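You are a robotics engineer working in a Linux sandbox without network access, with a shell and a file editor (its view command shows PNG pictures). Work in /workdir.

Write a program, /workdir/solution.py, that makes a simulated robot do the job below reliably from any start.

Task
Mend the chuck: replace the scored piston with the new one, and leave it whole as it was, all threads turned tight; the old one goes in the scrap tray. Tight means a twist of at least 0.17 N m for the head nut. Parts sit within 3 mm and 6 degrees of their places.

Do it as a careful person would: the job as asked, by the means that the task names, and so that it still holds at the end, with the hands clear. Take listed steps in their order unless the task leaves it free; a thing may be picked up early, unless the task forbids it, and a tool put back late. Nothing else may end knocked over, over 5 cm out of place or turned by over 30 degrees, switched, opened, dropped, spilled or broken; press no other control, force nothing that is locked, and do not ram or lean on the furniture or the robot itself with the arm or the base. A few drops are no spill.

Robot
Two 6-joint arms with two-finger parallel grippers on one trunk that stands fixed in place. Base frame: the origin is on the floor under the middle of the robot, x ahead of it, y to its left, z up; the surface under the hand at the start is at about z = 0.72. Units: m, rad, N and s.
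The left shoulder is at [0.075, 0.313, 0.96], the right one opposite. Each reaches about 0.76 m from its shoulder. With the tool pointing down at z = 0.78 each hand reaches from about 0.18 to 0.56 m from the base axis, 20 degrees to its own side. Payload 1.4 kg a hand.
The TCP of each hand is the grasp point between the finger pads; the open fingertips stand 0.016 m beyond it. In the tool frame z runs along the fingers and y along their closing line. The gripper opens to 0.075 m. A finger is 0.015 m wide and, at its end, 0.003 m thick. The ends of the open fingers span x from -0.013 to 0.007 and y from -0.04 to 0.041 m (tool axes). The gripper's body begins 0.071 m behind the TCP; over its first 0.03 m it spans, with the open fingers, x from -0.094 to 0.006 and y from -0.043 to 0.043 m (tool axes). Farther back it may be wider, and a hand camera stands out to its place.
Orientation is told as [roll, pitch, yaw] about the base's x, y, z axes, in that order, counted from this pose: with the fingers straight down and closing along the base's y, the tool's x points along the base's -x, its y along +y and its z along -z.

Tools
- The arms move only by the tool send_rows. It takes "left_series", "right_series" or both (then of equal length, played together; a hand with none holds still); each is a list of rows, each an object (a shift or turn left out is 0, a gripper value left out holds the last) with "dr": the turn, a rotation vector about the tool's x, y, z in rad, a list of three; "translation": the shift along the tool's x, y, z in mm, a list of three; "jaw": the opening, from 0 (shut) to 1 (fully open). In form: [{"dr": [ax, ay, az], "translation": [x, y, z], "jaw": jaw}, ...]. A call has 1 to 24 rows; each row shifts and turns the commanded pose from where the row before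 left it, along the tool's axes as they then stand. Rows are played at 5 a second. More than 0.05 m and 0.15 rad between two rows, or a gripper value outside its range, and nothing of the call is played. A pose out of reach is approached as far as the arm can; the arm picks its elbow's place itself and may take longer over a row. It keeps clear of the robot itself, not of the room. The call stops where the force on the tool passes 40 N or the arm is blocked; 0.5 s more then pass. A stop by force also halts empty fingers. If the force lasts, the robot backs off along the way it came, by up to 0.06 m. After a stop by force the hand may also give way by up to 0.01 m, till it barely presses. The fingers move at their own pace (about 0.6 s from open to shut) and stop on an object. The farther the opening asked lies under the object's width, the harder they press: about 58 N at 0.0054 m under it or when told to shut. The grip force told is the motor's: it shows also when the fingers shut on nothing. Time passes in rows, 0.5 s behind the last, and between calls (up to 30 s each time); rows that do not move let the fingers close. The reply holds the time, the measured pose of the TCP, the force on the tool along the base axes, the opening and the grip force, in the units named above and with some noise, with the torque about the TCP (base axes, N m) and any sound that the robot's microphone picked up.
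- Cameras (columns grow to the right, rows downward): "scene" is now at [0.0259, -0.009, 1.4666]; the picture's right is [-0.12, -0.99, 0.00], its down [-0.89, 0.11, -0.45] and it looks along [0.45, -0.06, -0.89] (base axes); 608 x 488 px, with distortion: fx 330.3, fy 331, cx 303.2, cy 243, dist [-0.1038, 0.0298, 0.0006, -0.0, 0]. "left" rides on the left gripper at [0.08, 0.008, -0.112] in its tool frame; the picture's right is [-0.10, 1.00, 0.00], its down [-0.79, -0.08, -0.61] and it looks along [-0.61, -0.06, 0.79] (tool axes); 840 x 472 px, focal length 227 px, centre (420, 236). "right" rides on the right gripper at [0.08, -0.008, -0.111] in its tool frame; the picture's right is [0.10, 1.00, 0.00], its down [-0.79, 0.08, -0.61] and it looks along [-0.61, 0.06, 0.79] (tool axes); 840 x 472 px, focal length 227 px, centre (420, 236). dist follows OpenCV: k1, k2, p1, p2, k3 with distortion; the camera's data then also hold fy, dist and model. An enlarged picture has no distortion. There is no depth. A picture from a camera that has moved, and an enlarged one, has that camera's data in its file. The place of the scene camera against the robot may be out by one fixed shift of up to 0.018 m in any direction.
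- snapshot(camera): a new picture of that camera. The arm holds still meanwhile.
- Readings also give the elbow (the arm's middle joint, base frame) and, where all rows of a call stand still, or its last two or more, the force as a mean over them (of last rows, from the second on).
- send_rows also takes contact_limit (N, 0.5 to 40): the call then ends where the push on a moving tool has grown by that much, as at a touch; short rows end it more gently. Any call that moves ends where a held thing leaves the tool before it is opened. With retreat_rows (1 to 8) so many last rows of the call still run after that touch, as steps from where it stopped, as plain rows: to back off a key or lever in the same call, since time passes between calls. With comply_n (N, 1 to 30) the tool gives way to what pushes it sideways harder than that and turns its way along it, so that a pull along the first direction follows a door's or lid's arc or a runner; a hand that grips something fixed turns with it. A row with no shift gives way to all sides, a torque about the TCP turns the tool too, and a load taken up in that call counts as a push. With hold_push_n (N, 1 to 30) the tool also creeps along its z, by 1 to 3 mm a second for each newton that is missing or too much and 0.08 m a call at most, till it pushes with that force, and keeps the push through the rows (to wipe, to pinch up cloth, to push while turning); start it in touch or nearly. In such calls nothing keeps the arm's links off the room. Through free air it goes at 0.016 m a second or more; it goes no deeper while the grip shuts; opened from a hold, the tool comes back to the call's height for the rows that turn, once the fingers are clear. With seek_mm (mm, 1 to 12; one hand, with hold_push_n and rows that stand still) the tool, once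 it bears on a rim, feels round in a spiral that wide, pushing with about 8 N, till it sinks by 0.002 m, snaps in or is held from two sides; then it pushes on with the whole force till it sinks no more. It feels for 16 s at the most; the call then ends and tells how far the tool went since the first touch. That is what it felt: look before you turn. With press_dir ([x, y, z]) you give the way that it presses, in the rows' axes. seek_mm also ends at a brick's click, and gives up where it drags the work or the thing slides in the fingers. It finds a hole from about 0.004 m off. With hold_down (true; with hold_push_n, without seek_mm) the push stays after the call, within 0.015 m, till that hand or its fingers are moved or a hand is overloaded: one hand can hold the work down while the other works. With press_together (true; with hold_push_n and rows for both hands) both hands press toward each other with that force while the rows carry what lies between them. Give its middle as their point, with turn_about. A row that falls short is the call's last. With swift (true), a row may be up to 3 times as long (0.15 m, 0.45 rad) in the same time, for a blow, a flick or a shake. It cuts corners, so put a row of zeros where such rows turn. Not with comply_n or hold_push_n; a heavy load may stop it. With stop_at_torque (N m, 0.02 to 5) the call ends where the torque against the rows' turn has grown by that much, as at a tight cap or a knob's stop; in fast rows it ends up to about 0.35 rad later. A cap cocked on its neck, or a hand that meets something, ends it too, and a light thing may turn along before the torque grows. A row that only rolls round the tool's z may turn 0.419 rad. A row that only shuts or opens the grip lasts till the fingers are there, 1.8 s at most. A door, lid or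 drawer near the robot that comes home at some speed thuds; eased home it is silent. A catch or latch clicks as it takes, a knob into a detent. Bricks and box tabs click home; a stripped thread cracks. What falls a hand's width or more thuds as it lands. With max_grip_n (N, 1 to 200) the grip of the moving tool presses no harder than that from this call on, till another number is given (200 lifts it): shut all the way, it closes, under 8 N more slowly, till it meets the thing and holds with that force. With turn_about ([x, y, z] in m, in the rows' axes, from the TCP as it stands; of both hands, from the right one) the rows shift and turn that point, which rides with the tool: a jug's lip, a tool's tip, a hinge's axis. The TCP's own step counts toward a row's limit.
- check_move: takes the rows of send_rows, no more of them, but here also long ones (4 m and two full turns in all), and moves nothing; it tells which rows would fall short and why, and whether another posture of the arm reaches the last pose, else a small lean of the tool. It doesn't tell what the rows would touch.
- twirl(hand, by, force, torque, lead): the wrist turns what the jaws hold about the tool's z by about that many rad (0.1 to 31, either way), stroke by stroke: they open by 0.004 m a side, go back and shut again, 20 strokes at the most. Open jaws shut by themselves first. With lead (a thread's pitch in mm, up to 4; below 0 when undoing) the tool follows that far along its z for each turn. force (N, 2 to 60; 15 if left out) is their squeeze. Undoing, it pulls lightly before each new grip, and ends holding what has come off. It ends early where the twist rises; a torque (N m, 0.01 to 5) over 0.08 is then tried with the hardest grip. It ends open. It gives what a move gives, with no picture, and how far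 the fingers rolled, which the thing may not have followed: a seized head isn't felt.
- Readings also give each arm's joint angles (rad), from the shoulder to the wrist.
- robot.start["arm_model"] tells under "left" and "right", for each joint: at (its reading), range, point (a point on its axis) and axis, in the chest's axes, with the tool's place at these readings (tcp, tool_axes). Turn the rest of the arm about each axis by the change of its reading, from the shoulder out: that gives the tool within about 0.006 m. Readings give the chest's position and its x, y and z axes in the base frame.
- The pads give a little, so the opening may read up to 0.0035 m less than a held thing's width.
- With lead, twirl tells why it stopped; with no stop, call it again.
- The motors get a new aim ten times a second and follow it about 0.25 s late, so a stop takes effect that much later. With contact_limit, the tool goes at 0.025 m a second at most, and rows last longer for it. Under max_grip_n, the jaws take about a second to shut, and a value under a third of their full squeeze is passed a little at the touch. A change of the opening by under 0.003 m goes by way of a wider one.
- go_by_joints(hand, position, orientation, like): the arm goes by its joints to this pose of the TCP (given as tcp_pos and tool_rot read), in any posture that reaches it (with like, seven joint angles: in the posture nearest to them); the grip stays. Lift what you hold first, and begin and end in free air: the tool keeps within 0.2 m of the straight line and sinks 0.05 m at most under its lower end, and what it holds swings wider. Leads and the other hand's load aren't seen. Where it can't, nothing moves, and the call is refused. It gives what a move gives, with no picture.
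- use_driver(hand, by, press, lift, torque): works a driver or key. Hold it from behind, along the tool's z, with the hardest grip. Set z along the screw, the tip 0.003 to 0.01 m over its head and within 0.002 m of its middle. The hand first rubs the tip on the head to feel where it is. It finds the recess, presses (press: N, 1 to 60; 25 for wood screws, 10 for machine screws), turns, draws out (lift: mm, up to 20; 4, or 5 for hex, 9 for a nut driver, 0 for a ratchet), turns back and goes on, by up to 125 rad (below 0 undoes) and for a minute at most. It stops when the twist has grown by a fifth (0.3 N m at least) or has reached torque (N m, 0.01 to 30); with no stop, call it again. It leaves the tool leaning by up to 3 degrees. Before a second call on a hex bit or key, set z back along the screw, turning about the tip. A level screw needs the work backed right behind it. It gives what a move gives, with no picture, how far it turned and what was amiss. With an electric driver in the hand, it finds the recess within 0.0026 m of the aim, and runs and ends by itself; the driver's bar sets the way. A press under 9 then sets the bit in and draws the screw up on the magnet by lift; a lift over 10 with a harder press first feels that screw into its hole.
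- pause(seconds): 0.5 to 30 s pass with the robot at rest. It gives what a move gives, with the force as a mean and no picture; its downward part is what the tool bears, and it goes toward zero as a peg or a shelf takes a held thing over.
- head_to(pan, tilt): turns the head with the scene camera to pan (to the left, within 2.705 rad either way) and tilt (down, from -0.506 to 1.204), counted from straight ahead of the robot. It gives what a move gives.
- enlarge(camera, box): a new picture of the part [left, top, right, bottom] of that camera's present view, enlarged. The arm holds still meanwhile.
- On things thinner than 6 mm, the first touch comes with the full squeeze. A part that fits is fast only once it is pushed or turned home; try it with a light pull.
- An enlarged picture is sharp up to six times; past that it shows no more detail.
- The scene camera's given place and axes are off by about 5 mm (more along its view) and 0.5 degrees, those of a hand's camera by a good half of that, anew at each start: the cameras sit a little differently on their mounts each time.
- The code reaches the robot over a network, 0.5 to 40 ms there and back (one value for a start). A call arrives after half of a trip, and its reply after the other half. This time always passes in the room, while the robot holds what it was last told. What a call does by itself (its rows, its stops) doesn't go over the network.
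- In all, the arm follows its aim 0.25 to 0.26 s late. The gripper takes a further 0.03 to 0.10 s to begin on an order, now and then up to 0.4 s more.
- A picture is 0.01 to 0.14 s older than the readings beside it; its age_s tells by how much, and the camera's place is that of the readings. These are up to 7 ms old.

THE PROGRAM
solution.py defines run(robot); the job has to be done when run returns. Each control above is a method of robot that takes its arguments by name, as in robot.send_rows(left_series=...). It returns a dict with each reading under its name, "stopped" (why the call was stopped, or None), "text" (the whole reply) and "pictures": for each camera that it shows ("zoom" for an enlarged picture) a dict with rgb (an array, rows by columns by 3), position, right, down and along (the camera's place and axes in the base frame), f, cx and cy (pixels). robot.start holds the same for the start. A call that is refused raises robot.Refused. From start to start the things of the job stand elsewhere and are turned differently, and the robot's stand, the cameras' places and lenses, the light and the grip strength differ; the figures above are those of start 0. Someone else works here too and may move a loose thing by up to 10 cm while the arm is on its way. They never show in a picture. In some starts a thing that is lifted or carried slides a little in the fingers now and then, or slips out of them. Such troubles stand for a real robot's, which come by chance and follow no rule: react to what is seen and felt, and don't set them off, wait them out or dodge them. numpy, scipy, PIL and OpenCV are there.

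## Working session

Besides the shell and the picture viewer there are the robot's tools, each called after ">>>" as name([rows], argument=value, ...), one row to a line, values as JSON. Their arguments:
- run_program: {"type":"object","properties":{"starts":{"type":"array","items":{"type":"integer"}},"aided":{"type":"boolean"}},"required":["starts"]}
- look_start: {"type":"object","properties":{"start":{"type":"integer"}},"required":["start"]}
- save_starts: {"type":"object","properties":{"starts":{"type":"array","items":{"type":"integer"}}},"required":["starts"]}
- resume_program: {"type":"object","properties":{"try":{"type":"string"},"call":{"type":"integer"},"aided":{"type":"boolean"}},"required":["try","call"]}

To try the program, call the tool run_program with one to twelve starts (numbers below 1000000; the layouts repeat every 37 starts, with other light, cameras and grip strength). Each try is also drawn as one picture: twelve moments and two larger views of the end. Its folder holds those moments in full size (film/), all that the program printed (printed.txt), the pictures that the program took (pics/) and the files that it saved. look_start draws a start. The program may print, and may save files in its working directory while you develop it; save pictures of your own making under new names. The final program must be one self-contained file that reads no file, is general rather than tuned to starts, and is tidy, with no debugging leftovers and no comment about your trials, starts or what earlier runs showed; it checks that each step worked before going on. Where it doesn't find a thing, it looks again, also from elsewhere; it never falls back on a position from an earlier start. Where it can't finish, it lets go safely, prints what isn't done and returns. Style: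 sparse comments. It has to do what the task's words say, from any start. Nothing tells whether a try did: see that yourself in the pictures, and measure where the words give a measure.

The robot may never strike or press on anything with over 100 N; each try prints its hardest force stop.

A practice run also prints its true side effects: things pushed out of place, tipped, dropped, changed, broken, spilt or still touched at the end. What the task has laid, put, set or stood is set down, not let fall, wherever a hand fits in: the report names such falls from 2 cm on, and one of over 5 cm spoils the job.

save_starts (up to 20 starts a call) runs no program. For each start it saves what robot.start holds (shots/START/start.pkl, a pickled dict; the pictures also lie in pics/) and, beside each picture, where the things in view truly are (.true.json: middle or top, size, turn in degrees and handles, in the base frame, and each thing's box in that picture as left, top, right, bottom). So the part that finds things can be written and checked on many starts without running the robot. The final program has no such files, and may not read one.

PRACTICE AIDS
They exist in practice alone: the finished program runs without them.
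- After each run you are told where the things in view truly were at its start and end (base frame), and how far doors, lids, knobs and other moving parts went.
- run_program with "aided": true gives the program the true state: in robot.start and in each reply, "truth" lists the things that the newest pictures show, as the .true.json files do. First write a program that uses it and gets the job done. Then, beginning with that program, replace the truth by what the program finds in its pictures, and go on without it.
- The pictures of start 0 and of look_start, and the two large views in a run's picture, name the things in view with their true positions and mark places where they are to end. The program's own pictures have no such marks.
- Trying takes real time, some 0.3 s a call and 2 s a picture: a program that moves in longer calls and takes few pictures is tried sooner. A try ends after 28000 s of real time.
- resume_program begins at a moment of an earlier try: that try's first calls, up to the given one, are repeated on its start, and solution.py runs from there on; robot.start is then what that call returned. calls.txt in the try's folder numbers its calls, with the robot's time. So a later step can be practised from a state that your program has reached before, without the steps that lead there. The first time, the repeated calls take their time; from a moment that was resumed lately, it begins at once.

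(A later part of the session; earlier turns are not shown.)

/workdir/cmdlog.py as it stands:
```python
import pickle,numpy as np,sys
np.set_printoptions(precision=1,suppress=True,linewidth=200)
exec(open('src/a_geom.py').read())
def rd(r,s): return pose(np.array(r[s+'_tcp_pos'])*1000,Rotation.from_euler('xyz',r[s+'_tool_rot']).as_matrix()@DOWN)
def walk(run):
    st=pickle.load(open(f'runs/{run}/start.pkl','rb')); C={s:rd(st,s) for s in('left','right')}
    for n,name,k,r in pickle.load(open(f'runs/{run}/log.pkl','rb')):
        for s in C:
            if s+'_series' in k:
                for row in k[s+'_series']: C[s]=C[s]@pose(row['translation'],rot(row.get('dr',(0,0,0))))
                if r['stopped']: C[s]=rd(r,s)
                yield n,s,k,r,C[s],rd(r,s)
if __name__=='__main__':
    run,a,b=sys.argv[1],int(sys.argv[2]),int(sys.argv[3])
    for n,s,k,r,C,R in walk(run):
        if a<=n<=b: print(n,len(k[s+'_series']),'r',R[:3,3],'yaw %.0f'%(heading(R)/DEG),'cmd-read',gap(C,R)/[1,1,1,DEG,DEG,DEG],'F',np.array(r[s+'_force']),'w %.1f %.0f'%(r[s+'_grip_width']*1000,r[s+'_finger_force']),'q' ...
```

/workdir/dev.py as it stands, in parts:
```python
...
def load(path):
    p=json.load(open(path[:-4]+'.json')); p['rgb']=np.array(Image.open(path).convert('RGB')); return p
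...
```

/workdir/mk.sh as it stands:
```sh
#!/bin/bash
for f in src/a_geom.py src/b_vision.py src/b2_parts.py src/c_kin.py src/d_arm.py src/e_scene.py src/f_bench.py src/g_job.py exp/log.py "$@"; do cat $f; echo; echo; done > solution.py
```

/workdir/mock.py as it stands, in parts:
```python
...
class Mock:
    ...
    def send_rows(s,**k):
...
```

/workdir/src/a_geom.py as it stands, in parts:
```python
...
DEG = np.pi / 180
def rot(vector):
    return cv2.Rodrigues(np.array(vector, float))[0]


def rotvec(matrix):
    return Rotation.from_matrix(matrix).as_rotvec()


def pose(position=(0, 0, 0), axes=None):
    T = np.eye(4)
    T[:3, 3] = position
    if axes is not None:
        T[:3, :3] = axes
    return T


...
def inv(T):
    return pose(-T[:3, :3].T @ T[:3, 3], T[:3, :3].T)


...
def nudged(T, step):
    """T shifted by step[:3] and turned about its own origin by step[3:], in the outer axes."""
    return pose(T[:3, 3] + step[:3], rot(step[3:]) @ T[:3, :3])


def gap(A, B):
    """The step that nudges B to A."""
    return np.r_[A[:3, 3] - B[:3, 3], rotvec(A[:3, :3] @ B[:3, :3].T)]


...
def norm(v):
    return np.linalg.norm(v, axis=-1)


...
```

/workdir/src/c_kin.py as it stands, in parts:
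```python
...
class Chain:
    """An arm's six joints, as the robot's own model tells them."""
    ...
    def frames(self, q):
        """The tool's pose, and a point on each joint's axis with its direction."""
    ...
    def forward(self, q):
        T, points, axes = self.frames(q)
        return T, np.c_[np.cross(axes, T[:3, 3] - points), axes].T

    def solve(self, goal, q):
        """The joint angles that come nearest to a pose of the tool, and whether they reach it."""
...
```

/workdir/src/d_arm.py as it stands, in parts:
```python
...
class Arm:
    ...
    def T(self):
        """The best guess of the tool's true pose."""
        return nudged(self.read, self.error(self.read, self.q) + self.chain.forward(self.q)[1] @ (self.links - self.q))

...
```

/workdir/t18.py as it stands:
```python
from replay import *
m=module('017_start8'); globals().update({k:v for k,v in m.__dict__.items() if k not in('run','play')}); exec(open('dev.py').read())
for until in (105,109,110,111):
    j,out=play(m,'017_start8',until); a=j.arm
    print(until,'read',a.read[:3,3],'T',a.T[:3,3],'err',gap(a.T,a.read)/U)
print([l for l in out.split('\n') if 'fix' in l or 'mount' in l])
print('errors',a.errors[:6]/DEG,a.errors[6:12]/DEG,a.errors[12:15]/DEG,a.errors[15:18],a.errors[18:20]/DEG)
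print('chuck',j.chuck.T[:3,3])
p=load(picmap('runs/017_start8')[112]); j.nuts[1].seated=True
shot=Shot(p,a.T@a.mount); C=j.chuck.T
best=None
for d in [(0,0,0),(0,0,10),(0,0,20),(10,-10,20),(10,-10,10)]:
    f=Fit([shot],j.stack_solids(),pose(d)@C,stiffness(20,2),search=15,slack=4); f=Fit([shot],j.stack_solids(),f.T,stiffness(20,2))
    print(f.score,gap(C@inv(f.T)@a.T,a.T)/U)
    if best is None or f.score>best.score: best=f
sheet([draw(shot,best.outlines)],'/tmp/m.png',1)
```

```bash
cd /workdir && cat >> t18.py <<'E'
v=gap(C@inv(best.T)@a.T,a.T); J=a.chain.forward(a.q)[1]; print('dq',np.linalg.solve(J,v)/DEG, 'fk-read',gap(a.chain.frames(a.q)[0],a.read)/U)
import cmdlog
np.set_printoptions(precision=1)
for n,s,k,r,Cm,Rd in cmdlog.walk('017_start8'):
    if n in(109,110,111):
        q=np.array(r['left_joint angles'])[Chain.JOINTS]
        print(n,'q',q/DEG,'cmd q',a.chain.solve(Cm,q)[0]/DEG,'M',r['left_moment'],[(t['centre'],t.get('yaw'),t.get('tilt')) for t in r['truth'] if 'nut' in t['name'] or 'head' in t['name']])
    if n==109: T=Cm
    if n==110:
        for row in k['left_series']: T=T@pose(row['translation'],rot(row['dr'])); print('   ',T[:3,3],a.chain.solve(T,q)[0]/DEG)
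print({k:v for k,v in p.items() if k!='rgb'})
E
python3 t18.py | tail -14 | cut -c1-420
```

```text
0.6699788676670383 [-10.45   6.99 -17.04   2.4    2.83  -0.18]
dq [ 0.12 -0.42  4.51 -0.5   0.48 -0.14] fk-read [ 0.29  0.29 -0.01  0.02 -0.06 -0.05]
109 q [ 19.3  63.2  38.4  74.3  58.7 -91. ] cmd q [ 19.5  64.1  36.3  75.2  58.8 -91. ] M [0.08, 0.03, 0.01] [([0.535, 0.128, 0.788], -90.0, 0), ([0.535, 0.128, 0.808], -90.0, 0), ([0.438, 0.151, 0.729], -90.0, 0), ([0.535, 0.083, 0.826], -90.0, 0)]
110 q [ 32.5  65.8  29.2  78.9 122.9  90.4] cmd q [ 32.8  68.8  26.4  83.4 123.6  90.6] M [-0.13, -0.02, -0.03] [([0.535, 0.128, 0.788], -90.0, 0), ([0.535, 0.128, 0.808], -90.0, 0), ([0.438, 0.151, 0.729], -90.0, 0), ([0.535, 0.083, 0.826], 76.0, 0)]
    [539.2  79.9 855.7] [ 20.   50.1  62.7  49.9  62.  -65.9]
    [535.2  79.2 861.2] [ 21.5  42.   77.2  33.   69.3 -42.3]
    [531.6  77.7 865. ] [ 23.7  37.7  84.9  23.2  80.  -20.7]
    [528.8  75.3 865.6] [26.4 36.5 87.3 20.1 92.4 -0.4]
    [526.3  72.7 860.9] [ 29.   38.8  83.8  24.8 104.7  20. ]
    [525.8  69.3 859.9] [ 31.2  43.3  75.1  35.9 115.   41.8]
    [526.7  66.2 858.5] [ 32.5  51.6  59.4  54.4 121.7  65.7]
    [528.5  63.7 856.7] [ 32.8  68.8  26.4  83.4 123.6  90.6]
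111 q [ 32.5  66.9  27.1  80.  122.9  87.9] cmd q [ 32.7  70.8  19.7  87.7 123.6  90.4] M [-1.83, -2.89, 0.25] [([0.535, 0.128, 0.788], -90.0, 0), ([0.535, 0.128, 0.808], -90.0, 0), ([0.438, 0.151, 0.729], -90.0, 0), ([0.535, 0.083, 0.826], 74.0, 0)]
{'position': [0.4581, -0.0406, 0.9196], 'right': [-0.7765, 0.6295, -0.0288], 'down': [0.1826, 0.2686, 0.9458], 'along': [0.6031, 0.7291, -0.3235], 'f': 901.3, 'cx': 431.9, 'cy': 372.8, 'age_s': 0.022}
```

```bash
cd /workdir && cat > t20.py <<'E'
import re,glob
from cmdlog import *
for run in sorted(glob.glob('runs/01[67]_start*')):
    run=run[5:]; S={}
    for l in open(f'runs/{run}/out.txt'):
        m=re.match(r'(\d+) .*aim-read \[(.*?)\]',l)
        if m: S[int(m[1])]=np.array(m[2].split(),float)
    V=np.array([gap(C,R)/[1,1,1,DEG,DEG,DEG]-S[n] for n,s,k,r,C,R in walk(run) if n in S])
    print(run,len(V),'med',np.median(V,0),'sd',V.std(0),'max',abs(V).max(0))
E
python3 t20.py
```

```text
Traceback (most recent call last):
  File "/workdir/t20.py", line 8, in <module>
    V=np.array([gap(C,R)/[1,1,1,DEG,DEG,DEG]-S[n] for n,s,k,r,C,R in walk(run) if n in S])
                                                                     ~~~~^^^^^
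  File "/workdir/cmdlog.py", line 6, in walk
    st=pickle.load(open(f'runs/{run}/start.pkl','rb')); C={s:rd(st,s) for s in('left','right')}
                   ~~~~^^^^^^^^^^^^^^^^^^^^^^^^^^^^^^
FileNotFoundError: [Errno 2] No such file or directory: 'runs/016_start1/start.pkl'
```

```bash
cd /workdir && sed -i 's/01\[67\]/017/' t20.py && python3 t20.py; for s in 3 11 19 33 4 20 5 23 16 12; do awk -v s=$s '/^  held/{l=$0; sub(/^  held [0-9]+ [a-z ]+/,""); gsub(/[\[\]]/," "); if($9>$1+0.08||$1<0.5) print s,l}' runs/017_start$s/out.txt; done | cut -c1-140
```

```text
017_start11 20 med [ 0.5 -1.6 -2.9 -0.1  0.2 -0.1] sd [0.8 0.8 1.3 0.1 0.2 0.1] max [1.9 2.9 3.9 0.2 0.5 0.3]
017_start12 19 med [ 2.1  0.1 -2.5  0.1 -0.3 -0.2] sd [2.3 1.8 1.4 0.1 0.4 0.1] max [7.7 4.7 4.9 0.3 1.3 0.3]
017_start16 15 med [ 0.3 -1.8  1.5  0.   0.  -0.1] sd [1.7 1.1 7.9 0.5 0.4 0.4] max [ 5.6  3.5 28.4  2.   1.5  1.6]
017_start19 47 med [ 3.  -0.5 -0.3 -0.2 -0.1 -0.1] sd [0.9 0.6 1.3 0.2 0.2 0.1] max [6.  1.4 4.2 0.6 0.8 0.3]
017_start20 22 med [-0.3  3.   0.1  0.1  0.1 -0. ] sd [0.9 0.8 0.7 0.1 0.1 0. ] max [1.8 3.9 1.6 0.2 0.4 0.1]
017_start23 25 med [ 0.1 -0.2 -1.1 -0.2  0.1 -0.3] sd [0.5 0.4 0.8 0.1 0.1 0.1] max [1.2 1.5 2.1 0.4 0.3 0.4]
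017_start3 24 med [ 1.  -2.8 -0.3  0.1 -0.4 -0.3] sd [0.7 0.7 1.  0.1 0.1 0.1] max [1.9 3.4 2.2 0.3 0.6 0.4]
017_start33 21 med [-0.7 -1.2  3.7 -0.1 -0.1 -0. ] sd [0.9 0.7 1.3 0.1 0.1 0. ] max [2.  2.7 5.7 0.2 0.5 0.1]
017_start4 21 med [-1.  -1.9  2.2  0.  -0.2  0.1] sd [0.7 0.8 0.8 0.1 0.1 0.1] max [2.2 2.6 4.  0.1 0.6 0.5]
017_start43 90 med [ 0.  -0.1  0.  -0.   0.   0. ] sd [0. 0. 0. 0. 0. 0.] max [0.1 0.2 0.1 0.1 0.1 0.1]
017_start5 25 med [ 2.3  0.7 -0.8 -0.   0.1 -0.3] sd [2.  0.7 1.2 0.1 0.2 0.1] max [7.6 2.4 2.7 0.3 0.5 0.5]
017_start8 1 med [ 2.1 -0.1 -3.5  0.1 -0.1  0.2] sd [0. 0. 0. 0. 0. 0.] max [2.1 0.1 3.5 0.1 0.1 0.2]
19   held 568 head nut 0.58 85 [ 0.  -0.2 -0.   0.  -0.1 -0. ] 0.66 84 [ 0.3 -0.1 -0.8 -0.2 -1.2  0.1]
19   held 585 head nut 0.56 85 [ 0.   0.2 -0.   0.  -0.  -0. ] 0.68 82 [ 0.4  0.2 -0.9  0.1 -2.1 -0.1]
19   held 625 head nut 0.61 82 [ 0.2  0.1 -0.   0.  -0.  -0. ] 0.70 82 [ 0.6 -0.1 -0.8  0.  -1.8 -0. ]
5   held 421 head nut 0.65 59 [ 0.1  0.  -0.  -0.  -0.   0. ] 0.76 55 [ 1.   0.1 -1.7  0.1 -0.9 -0. ]
```

```bash
cd /workdir && awk '/STEP 12/,/TIGHT 819/' runs/017_start19/out.txt | grep -vE "fix|held|travel" | sed "s/aim-read//; s/ M \[.*//; s/('head nut', \[0.472, -0.143, 0.826\], -63.0, 0)//" | cut -c1-130 | head -52; for s in 3 11 19 33 4 20 5 23 16 12; do awk -v s=$s '/^  held/{l=$0; sub(/^  held [0-9]+ [a-z ]+/,""); gsub(/[\[\]]/," "); if($3*$3+$4*$4+$5*$5>4) print s,l}' runs/017_start$s/out.txt; done | cut -c1-140; for s in 3 11 19 33 4 20 5 23 16 12; do echo $s $(grep -c entered runs/017_start$s/out.txt) $(grep -c pulled runs/017_start$s/out.txt); done | tr '\n' ';'
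```

```text
STEP 12 put_on ['head nut'] call 554 cpu 37
SWEEP [ 32.   -47.87  90.13]
  sway [-1.38  1.28 -0.39 -0.13  0.09  0.14]
  see 559 head nut 20 0 ('0.74 105', array([ 406.32, -183.48,  720.02]), array([-1.16, -0.57,  0.  ,  0.06, -0.16,  0.  ]))
  lined up 576 [ 0.28  0.02  9.8  -0.01 -0.11  0.17]
578 on stud 4.9 T [538.6 -95.  843.5]  [ -5.9  -4.2 -14.2  -1.5   1.6  -0. ] F [-8.8 -1.8  1.6]
579 started -6.7 T [523.1 -83.4 832. ]  [ 1.   5.8 -7.3  0.6 -0.5  0.3] F [13.6  9.4  3. ]
580 pulled 12.1 T [532.4 -77.5 844. ]  [-10.1  -5.2  -2.3  -1.6   2.6   0.1] F [4.3 2.3 0.1]
   TRUTH [('head nut', [0.536, -0.079, 0.832], 132.0, 0), ('head nut', [0.472, -0.143, 0.826], -77.0, 0)]
  lined up 594 [-0.21  0.05  8.05 -0.04  0.16 -0.06]
596 on stud 5.3 T [538.9 -94.6 843.8]  [ -6.6  -2.8 -14.6  -1.5   1.7   0. ] F [4.  1.6 4.2]
597 started -8.7 T [523.1 -84.3 829.8]  [ 2.1  5.2 -4.7  0.7 -0.7  0.5] F [ 0.5  0.1 -0.5]
598 pulled 14.0 T [534.  -78.6 843.7]  [-11.5  -5.5  -4.3  -1.6   2.9  -0.2] F [10.   6.3  1.5]
   TRUTH [('head nut', [0.536, -0.079, 0.832], 132.0, 0), ('head nut', [0.472, -0.143, 0.826], -77.0, 0)]
  lined up 604 [ 0.35 -0.22  9.76  0.04 -0.09  0.06]
606 on stud 5.3 T [538.8 -95.2 843.7]  [ -5.2  -4.4 -14.5  -1.5   2.   -0.1] F [-15.2  -4.3   1.8]
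607 started -2.1 T [527.9 -81.9 836.4]  [ -3.1   3.  -11.    0.1   0.6   0.3] F [13.9  8.6  3.7]
608 pulled 9.1 T [535.8 -77.4 845.5]  [-8.5 -4.4  0.3 -1.1  2.   0.2] F [-5.1 -4.2 -2.3]
   TRUTH [('head nut', [0.536, -0.079, 0.832], 132.0, 0), ('head nut', [0.472, -0.143, 0.826], -77.0, 0)]
  lined up 616 [ 0.13 -0.4   9.12 -0.02  0.    0.14]
618 on stud 5.6 T [539.  -94.2 844.2]  [ -5.3  -5.1 -14.4  -1.3   1.7  -0.4] F [-8.1 -3.4  2.7]
619 started -8.3 T [524.6 -85.4 830.4]  [ 0.7  5.3 -4.7  0.5 -0.5  0.2] F [10.3  6.7  3.8]
620 pulled 15.1 T [536.2 -79.9 845.3]  [-12.   -5.7  -5.3  -1.6   2.9   0. ] F [16.1  9.5  1.3]
   TRUTH [('head nut', [0.536, -0.079, 0.832], 133.0, 0), ('head nut', [0.472, -0.143, 0.826], -77.0, 0)]
  lined up 630 [-0.3   0.4  10.77  0.08  0.01  0.12]
632 on stud 5.9 T [538.  -92.8 844.2]  [ -5.3  -4.5 -14.7  -1.4   2.   -0. ] F [15.9  4.6  4.2]
633 started -8.4 T [524.  -85.4 830. ]  [ 3.1  5.5 -4.3  0.5 -0.9  0.1] F [-10.6  -7.8   0.5]
634 pulled 13.5 T [533.6 -80.1 843.4]  [-10.4  -5.2  -3.9  -1.4   2.7  -0.5] F [-8.7 -8.1 -1.4]
   TRUTH [('head nut', [0.536, -0.079, 0.832], 133.0, 0), ('head nut', [0.472, -0.143, 0.826], -77.0, 0)]
  lined up 642 [ 0.15  0.02 10.2   0.39 -0.45  0.05]
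644 on stud 5.3 T [538.7 -92.5 843.7]  [ -5.9  -3.3 -14.4  -1.3   1.9  -0.1] F [-14.7  -3.8   0.8]
645 started -8.1 T [524.9 -85.8 830.2]  [ 0.7  5.1 -4.9  0.9  0.1 -0.3] F [-11.   -8.2  -0.1]
646 pulled 14.8 T [536.4 -79.7 844.9]  [-12.3  -5.4  -5.1  -1.6   2.8   0.1] F [14.9  8.1  0.4]
   TRUTH [('head nut', [0.536, -0.079, 0.832], 133.0, 0), ('head nut', [0.472, -0.143, 0.826], -77.0, 0)]
  sway [ 0.84  0.62  1.45  0.1  -0.27 -0.02]
  sway [-0.97 -0.52 -1.23 -0.03  0.28 -0.02]
  lined up 659 [ 0.17 -0.05  9.44 -0.08  0.08  0.02]
661 on stud 5.5 T [539.2 -91.5 844.1]  [ -5.4  -4.2 -13.8  -1.2   1.7   0. ] F [2.7 0.4 5.3]
662 started -9.1 T [525.1 -87.9 829.5]  [ 2.7  6.4 -4.   0.9 -0.7  0.2] F [-9.5 -4.7  1.5]
663 pulled 6.8 T [531.4 -83.9 836.3]  [-6.2 -5.6  2.3 -0.7  1.1 -0.4] F [-3.6 -3.1 -0.2]
   TRUTH [('head nut', [0.536, -0.079, 0.832], 133.0, 0), ('head nut', [0.472, -0.143, 0.826], -77.0, 0)]
  lined up 671 [ 0.58 -0.33 10.23  0.09 -0.29 -0.06]
673 on stud 4.6 T [538.4 -93.5 843. ]  [ -5.5  -4.8 -14.8  -1.5   2.    0.3] F [-6.8 -2.3  2.4]
674 started -10.2 T [524.3 -87.3 828.3]  [ 2.1  7.6 -3.9  1.4 -0.7  0.6] F [-10.3  -7.8  -0.6]
675 pulled 9.4 T [532.3 -83.6 837.6]  [-8.  -5.3 -0.2 -0.9  2.1  0.1] F [-3.7 -2.8  0. ]
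   TRUTH [('head nut', [0.536, -0.079, 0.832], 133.0, 0), ('head nut', [0.472, -0.143, 0.826], -77.0, 0)]
  lined up 687 [ 0.17  0.39 10.2   0.04 -0.16 -0.1 ]
689 on stud 5.9 T [539.7 -91.5 844.2]  [ -5.2  -4.7 -14.5  -1.2   1.9  -0.1] F [-14.8  -4.5   1. ]
690 started -9.6 T [525.7 -87.  828.8]  [ 0.3  5.1 -3.   1.1 -0.1 -0.2] F [-14.4 -12.1  -1. ]
691 pulled 14.2 T [536.2 -80.6 842.9]  [-11.1  -6.2  -4.6  -1.2   2.5  -0.1] F [3.2 1.1 0.8]
   TRUTH [('head nut', [0.536, -0.079, 0.832], 136.0, 0), ('head nut', [0.472, -0.143, 0.826], -77.0, 0)]
  lined up 705 [ 0.01  0.24 10.89 -0.14 -0.04  0.09]
16   held 238 gasket 0.62 170 [-1.9 -0.1 -1.5  0.2 -0.4  0. ] 0.62 169 [-1.8 -0.1 -1.7  0.  -0.2  0.1]
3 8 2;11 4 2;19 4 11;33 4 2;4 5 2;20 6 2;5 5 3;23 17 0;16 4 0;12 5 1;
```

```bash
cd /workdir && cat > exp/e12.py <<'E'
def exp(robot):
    L={e[0]:e for e in pickle.load(open('/workdir/runs/017_start8/log.pkl','rb'))}
    P=[np.eye(4)]
    for row in L[110][2]['left_series']: P.append(P[-1]@pose(row['translation'],rot(row['dr'])))
    def say(r,tag): print(tag,r['t'],np.array(r['left_tcp_pos'])*1000,np.degrees(r['left_joint angles'])[[0,1,3,4,5,6]].round(1),r['left_force'],r['left_grip_width'],[(t['centre'],t['yaw']) for t in r['truth'] if 'nut' in t['name']][-1])
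    def play(P,tag):
        rows=[{'translation':(inv(a)@b)[:3,3].tolist(),'dr':rotvec((inv(a)@b)[:3,:3]).tolist()} for a,b in zip(P,P[1:])]
        say(robot.send_rows(left_series=rows,swift=True),tag)
        for k in range(5): say(robot.send_rows(left_series=[{}]),'   ')
    def fine(P):
        out=[P[0]]
        for a,b,n in zip(P,P[1:],(4,2,2,2,2,2,3,7)): out+=[nudged(a,gap(b,a)*(k+1)/n) for k in range(n)]
        return out
    play(fine(P),'slow'); play(fine(P)[::-1],'back'); play(P,'fast'); play(P[::-1],'back'); play(P,'fast')
E
./mk.sh exp/e12.py
```

```text
(no output)
```

>>> resume_program(try="017_start8", call=109, aided=true)

```text
start 8: the program ran to its end; ended at 198 s after 30 calls; force stops 0; side effects: service nut is still touched; picture: runs/019_start8/film.png
truly, at the start (base frame, m): new piston middle [0.446, -0.304, 0.746], turned 21.0 degrees; head gasket middle [0.535, 0.128, 0.788], turned -90.0 degrees; jaw head middle [0.535, 0.128, 0.808], turned -90.0 degrees; head nut middle [0.535, 0.173, 0.826], turned -90.0 degrees; head nut middle [0.535, 0.083, 0.826], turned -90.0 degrees; scrap tray top [0.571, -0.103, 0.724], turned 109.0 degrees; blue piston tray middle [0.443, -0.346, 0.725], turned -99.0 degrees; scrap tray middle [0.571, -0.103, 0.732], turned 109.0 degrees; spray bottle trigger middle [0.616, 0.562, 1.125], turned to -0.0 degrees (shut 0.0, open 20.0); spray bottle middle [0.65, 0.55, 1.035], turned -20.0 degrees; sponge middle [0.57, 0.72, 0.916]
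truly, at the end (base frame, m): new piston middle [0.446, -0.304, 0.746], turned 21.0 degrees; head gasket middle [0.535, 0.128, 0.788], turned -90.0 degrees; jaw head middle [0.535, 0.128, 0.808], turned -90.0 degrees; head nut middle [0.438, 0.151, 0.729], turned -90.0 degrees; head nut middle [0.535, 0.083, 0.826], turned 75.0 degrees; scrap tray top [0.571, -0.103, 0.724], turned 109.0 degrees; scrap tray middle [0.571, -0.103, 0.732], turned 109.0 degrees; leaflet middle [0.812, 0.045, 0.853], turned -75.0 degrees; blue piston tray middle [0.443, -0.346, 0.725], turned -99.0 degrees
truly, parts that move: spray bottle trigger turns from 0 (shut) to 20 (open) degrees: -0 at the start, -0 to -0 on the way, -0 at the end
DONE
```

```bash
cd /workdir && cut -c1-170 runs/019_start8/out.txt
```

```text
slow 167.5 [535.2  59.4 863.8] [ 32.5  66.3  29.6  79.6 122.7  89.7] [-9.7, 8.0, -1.6] 0.023 ([0.535, 0.083, 0.826], 76.0)
    168.2 [529.2  63.2 852.9] [ 32.6  67.7  29.2  81.  122.8  89.6] [-16.8, 10.6, -2.4] 0.023 ([0.535, 0.083, 0.826], 76.0)
    168.9 [529.3  63.1 853. ] [ 32.6  67.7  29.2  81.  122.8  89.5] [-12.9, 10.7, -2.6] 0.023 ([0.535, 0.083, 0.826], 76.0)
    169.6 [529.3  63.1 853. ] [ 32.6  67.7  29.2  81.  122.8  89.5] [-13.8, 10.6, -2.2] 0.023 ([0.535, 0.083, 0.826], 76.0)
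    170.3 [529.3  63.1 853. ] [ 32.6  67.7  29.2  81.  122.8  89.4] [-13.8, 9.9, -2.6] 0.023 ([0.535, 0.083, 0.826], 76.0)
    171.1 [529.3  63.1 853. ] [ 32.6  67.7  29.2  81.  122.8  89.4] [-14.7, 10.5, -2.1] 0.023 ([0.535, 0.083, 0.826], 76.0)
back 176.4 [548.1  78.7 862. ] [ 19.5  63.1  36.   74.6  59.7 -91.2] [-16.6, 4.3, 0.9] 0.023 ([0.535, 0.083, 0.826], -92.0)
    177.3 [541.2  81.4 851.4] [ 19.4  63.3  37.7  74.7  59.7 -91.1] [10.3, -2.9, 2.1] 0.023 ([0.535, 0.083, 0.826], -92.0)
    178.0 [540.8  81.5 850.7] [ 19.5  63.4  37.7  74.8  59.7 -91.1] [-2.9, 1.1, 0.3] 0.023 ([0.535, 0.083, 0.826], -92.0)
    178.7 [540.8  81.5 850.7] [ 19.5  63.4  37.7  74.8  59.7 -91.1] [-3.3, 0.1, 0.5] 0.023 ([0.535, 0.083, 0.826], -92.0)
    179.4 [540.8  81.5 850.7] [ 19.5  63.4  37.7  74.8  59.7 -91.1] [-3.6, 1.0, 0.0] 0.023 ([0.535, 0.083, 0.826], -92.0)
    180.1 [540.8  81.5 850.7] [ 19.5  63.4  37.7  74.8  59.7 -91.1] [-2.2, 1.5, 0.2] 0.023 ([0.535, 0.083, 0.826], -92.0)
fast 182.3 [538.   58.3 865.2] [ 32.3  66.9  28.   80.  122.2  89.9] [-9.8, 9.1, 0.1] 0.023 ([0.535, 0.083, 0.826], 76.0)
    183.2 [534.7  59.7 862.3] [ 32.6  67.   28.5  80.4 122.8  90.2] [7.3, -4.0, 2.0] 0.023 ([0.535, 0.083, 0.826], 76.0)
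    183.9 [528.8  63.9 853.1] [ 32.6  67.1  30.3  80.6 122.8  90.1] [-13.4, 11.3, -5.1] 0.023 ([0.535, 0.083, 0.826], 76.0)
    184.6 [528.8  63.9 853.1] [ 32.6  67.1  30.3  80.6 122.8  90.2] [-13.8, 10.4, -3.9] 0.023 ([0.535, 0.083, 0.826], 76.0)
    185.3 [528.8  63.9 853.1] [ 32.6  67.1  30.3  80.6 122.8  90.2] [-14.0, 11.2, -3.9] 0.023 ([0.535, 0.083, 0.826], 76.0)
    186.0 [529.3  63.6 853.3] [ 32.6  67.5  29.5  81.  122.8  90.2] [-8.0, 5.9, -2.0] 0.023 ([0.535, 0.083, 0.826], 76.0)
back 188.3 [552.1  77.3 868.3] [ 19.4  62.1  36.6  73.4  59.5 -90.9] [-17.4, 4.2, 0.5] 0.023 ([0.535, 0.083, 0.826], -92.0)
    189.1 [539.5  80.8 850.4] [ 19.5  62.9  38.7  74.2  59.6 -90.9] [-20.7, 6.2, 0.2] 0.023 ([0.535, 0.083, 0.826], -92.0)
    189.8 [539.6  80.8 850.5] [ 19.5  63.   38.5  74.4  59.6 -90.9] [-20.9, 5.2, 0.5] 0.023 ([0.535, 0.083, 0.826], -92.0)
    190.5 [539.6  80.8 850.5] [ 19.5  63.   38.5  74.4  59.6 -90.9] [-20.4, 6.1, -0.3] 0.023 ([0.535, 0.083, 0.826], -92.0)
    191.2 [539.6  80.8 850.5] [ 19.5  63.   38.4  74.4  59.6 -90.9] [-19.7, 4.6, -0.5] 0.023 ([0.535, 0.083, 0.826], -92.0)
    191.9 [539.6  80.8 850.5] [ 19.5  63.1  38.4  74.4  59.6 -90.9] [-19.2, 5.2, -1.2] 0.023 ([0.535, 0.083, 0.826], -92.0)
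fast 194.0 [537.7  58.9 865. ] [ 32.5  66.7  28.6  79.8 122.8  89.8] [5.6, -2.2, 0.8] 0.023 ([0.535, 0.083, 0.826], 75.0)
    194.8 [536.8  59.2 866.6] [ 32.5  66.   29.7  79.4 122.8  89.9] [-13.7, 10.5, -1.0] 0.023 ([0.535, 0.083, 0.826], 75.0)
    195.5 [528.9  64.1 853.7] [ 32.5  67.1  30.2  80.7 122.8  90. ] [-14.9, 12.4, -1.0] 0.023 ([0.535, 0.083, 0.826], 75.0)
    196.2 [528.9  64.1 853.7] [ 32.5  67.1  30.2  80.7 122.8  90. ] [-13.7, 11.8, -0.2] 0.023 ([0.535, 0.083, 0.826], 75.0)
    196.9 [528.9  64.1 853.8] [ 32.5  67.1  30.1  80.7 122.8  90. ] [-15.3, 12.4, -0.5] 0.023 ([0.535, 0.083, 0.826], 75.0)
    197.6 [528.9  64.1 853.8] [ 32.5  67.1  30.1  80.7 122.8  90. ] [-13.4, 11.3, -0.8] 0.023 ([0.535, 0.083, 0.826], 75.0)
```

```bash
cd /workdir && cat > moved.py <<'E'
import pickle,sys,glob,numpy as np
for run in sorted(sum([glob.glob('runs/'+a) for a in sys.argv[1:]],[])):
    last={}; hands=[]
    for e in pickle.load(open(run+'/log.pkl','rb')):
        if not e or 'left_tcp_pos' not in e[3]: continue
        n,name,k,r=e; H=np.array([r['left_tcp_pos'],r['right_tcp_pos']])*1000; now={}
        for t in r.get('truth') or []:
            if t.get('centre'): now.setdefault(t['name'],[]).append(np.array(t['centre'])*1000)
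        for nm,ps in now.items():
            for p in ps:
                old=last.get(nm,[])
                if old and min(np.linalg.norm(p-o[0]) for o in old)>15 and np.linalg.norm(H-p,axis=1).min()>25 and p[2]<750 and max(r['left_finger_force'],r['right_finger_force'])<5:
                    print(run,nm,'call',n,p,'hand',H[np.linalg.norm(H-p,axis=1).argmin()].round(),'before',[(o[0],o[1],o[2]) for o in old[-2:]])
            last[nm]=(last.get(nm,[])+[(p,n,H[0].round()) for p in ps])[-400:]
E
python3 moved.py '016*' '017*' | sed 's/array//g' | cut -c1-260; cat mock.py
```

```text
runs/017_start19 guide bush call 279 [ 348. -131.  727.] hand [ 504. -117.  848.] before [(([ 503., -112.,  837.]), 268, ([ 262.,  320., 1077.])), (([ 348., -131.,  749.]), 270, ([ 262.,  320., 1077.]))]
runs/017_start23 head gasket call 534 [636. 232. 723.] hand [577. 248. 762.] before [(([574., 240., 723.]), 530, ([528.,  86., 841.])), (([574., 240., 723.]), 533, ([582., 248., 796.]))]
runs/017_start3 scored piston call 264 [430. -48. 746.] hand [ 352. -294.  822.] before [(([427., -49., 792.]), 253, ([422., -66., 816.])), (([429., -47., 767.]), 255, ([425., -64., 792.]))]
runs/017_start3 head nut call 489 [317. 197. 729.] hand [388. 228. 775.] before [(([387., 240., 729.]), 486, ([488., 178., 862.])), (([485., 183., 826.]), 486, ([488., 178., 862.]))]
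runs/017_start33 scored piston call 247 [393. -83. 746.] hand [ 262. -322. 1076.] before [(([388., -83., 791.]), 236, ([386., -77., 810.])), (([392., -82., 766.]), 238, ([390., -76., 785.]))]
runs/017_start4 jaw head call 336 [366. 443. 737.] hand [354. 366. 787.] before [(([354., 364., 737.]), 332, ([382., 229., 807.])), (([354., 364., 737.]), 333, ([382., 230., 849.]))]
runs/017_start5 scored piston call 254 [435. 355. 742.] hand [428. 352. 802.] before [(([535., 228., 854.]), 243, ([534., 226., 874.])), (([434., 358., 762.]), 245, ([432., 359., 780.]))]
runs/017_start8 head nut call 101 [438. 151. 729.] hand [437. 143. 757.] before [(([438., 153., 744.]), 100, ([438., 146., 758.])), (([535.,  83., 826.]), 100, ([438., 146., 758.]))]
"""Kinematic stand-in with stubbed hand vision: catches crashes and planning failures."""
from replay import *
import time
m=types.ModuleType('sol'); sys.modules['sol']=m; exec(compile(open('/workdir/solution.py').read(),'solution.py','exec'),m.__dict__)
globals().update({k:v for k,v in m.__dict__.items() if not k.startswith('__') and k not in('run',)})
class Mock:
    Refused=Tape.Refused
    def __init__(s,j,last):
        s.j=j; s.last=dict(last); s.start=j.robot.start; s.t=0; s.aim={a.side:a.aim for a in j.arms}; s.w={a.side:75. for a in j.arms}; s.q={a.side:a.q for a in j.arms}; s.turn={n:0. for n in j.nuts}; s.grab=None
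    def send_rows(s,**k):
        for a in s.j.arms:
            rows=k.get(a.side+'_series')
            if not rows: continue
            assert len(rows)<=24
            for r in rows:
                f=3 if k.get('swift') else 1; assert norm(np.array(r['translation'],float))<=50*f and norm(np.array(r.get('dr',[0,0,0]),float))<=.15*f
                old=s.aim[a.side]; T=s.aim[a.side]=old@pose(r['translation'],rot(r.get('dr',[0,0,0]))); s.t+=.2
                s.q[a.side],ok=a.chain.solve(T,s.q[a.side])
                if not ok: print('MOCK out of reach')
                tip=apply(nudged(T,a.error(T,s.q[a.side])),UP*TIP)
                if s.grab: s.turn[s.grab]=max(s.turn[s.grab]+wrap(heading(T)-heading(old)),-9 if s.hard else min(0,s.turn[s.grab]))
                if 'jaw' in r:
                    s.grab=None; s.w[a.side]=r['jaw']*75; s.hard=k.get('max_grip_n',200)>50
                    if r['jaw']==0:
                        p=min((p for p in s.j.parts if p.T is not None),key=lambda p:norm(apply(p.T,UP*p.grip)-tip)+30*(p.seated and p not in s.j.nuts and p is not s.j.stack()[1])); s.w[a.side]=p.width-1.3
                        if p in s.j.nuts and p.seated: s.grab=p
            s.t+=.5; T=s.aim[a.side]; true=nudged(T,a.error(T,s.q[a.side])); mz=.1
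            if a.part:
                P=true@a.part.in_hand; z=s.j.floor_at(P[:3,3])[2]
                if s.j.chuck.covers(P[:3,3]): z=TABLE+a.part.seat[2]+5*(a.part in s.j.nuts)
                if a.part in s.j.nuts and P[2,3]<z and z>800 and not s.grab: s.grab=a.part; s.turn[a.part]=38
                T=raised(T,max(0,z-P[2,3]))
            if s.grab and s.turn[s.grab]<37.9: T=raised(T,min(0,TABLE+108-apply(true,UP*TIP)[2])); mz+=max(0,-s.turn[s.grab])*.7+.1*(s.turn[s.grab]<0)
            s.last.update({a.side+'_tcp_pos':T[:3,3]/1000,a.side+'_tool_rot':Rotation.from_matrix(T[:3,:3]@DOWN).as_euler('xyz'),a.side+'_joint angles':np.insert(a.chain.solve(T,s.q[a.side])[0],2,0),a.side+'_grip_width':s.w[a.side]/1000,a.side+'_moment':[0,0,mz]})
        return dict(s.last,stopped=None,text='',t=s.t)
def go(run):
    t=Tape(run); spy=m.Spy(t); j=m.Repair(spy)
    with contextlib.redirect_stdout(io.StringIO()): j.look_round()
    spy.r=Mock(j,spy.log[1][3])
    for n in('fix','see','see_held','sits'): setattr(j,n,lambda *a:True)
    for a in j.arms: a.find_mount=lambda:True
    for k,s in enumerate(j.steps()[1:]): print('STEP',k,s[0].__name__,[p.name for p in s[1:]],spy.r.t,time.process_time()); j.persist(*s)
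    print('DONE',run,spy.r.t)
if __name__=='__main__': go(sys.argv[1])
```

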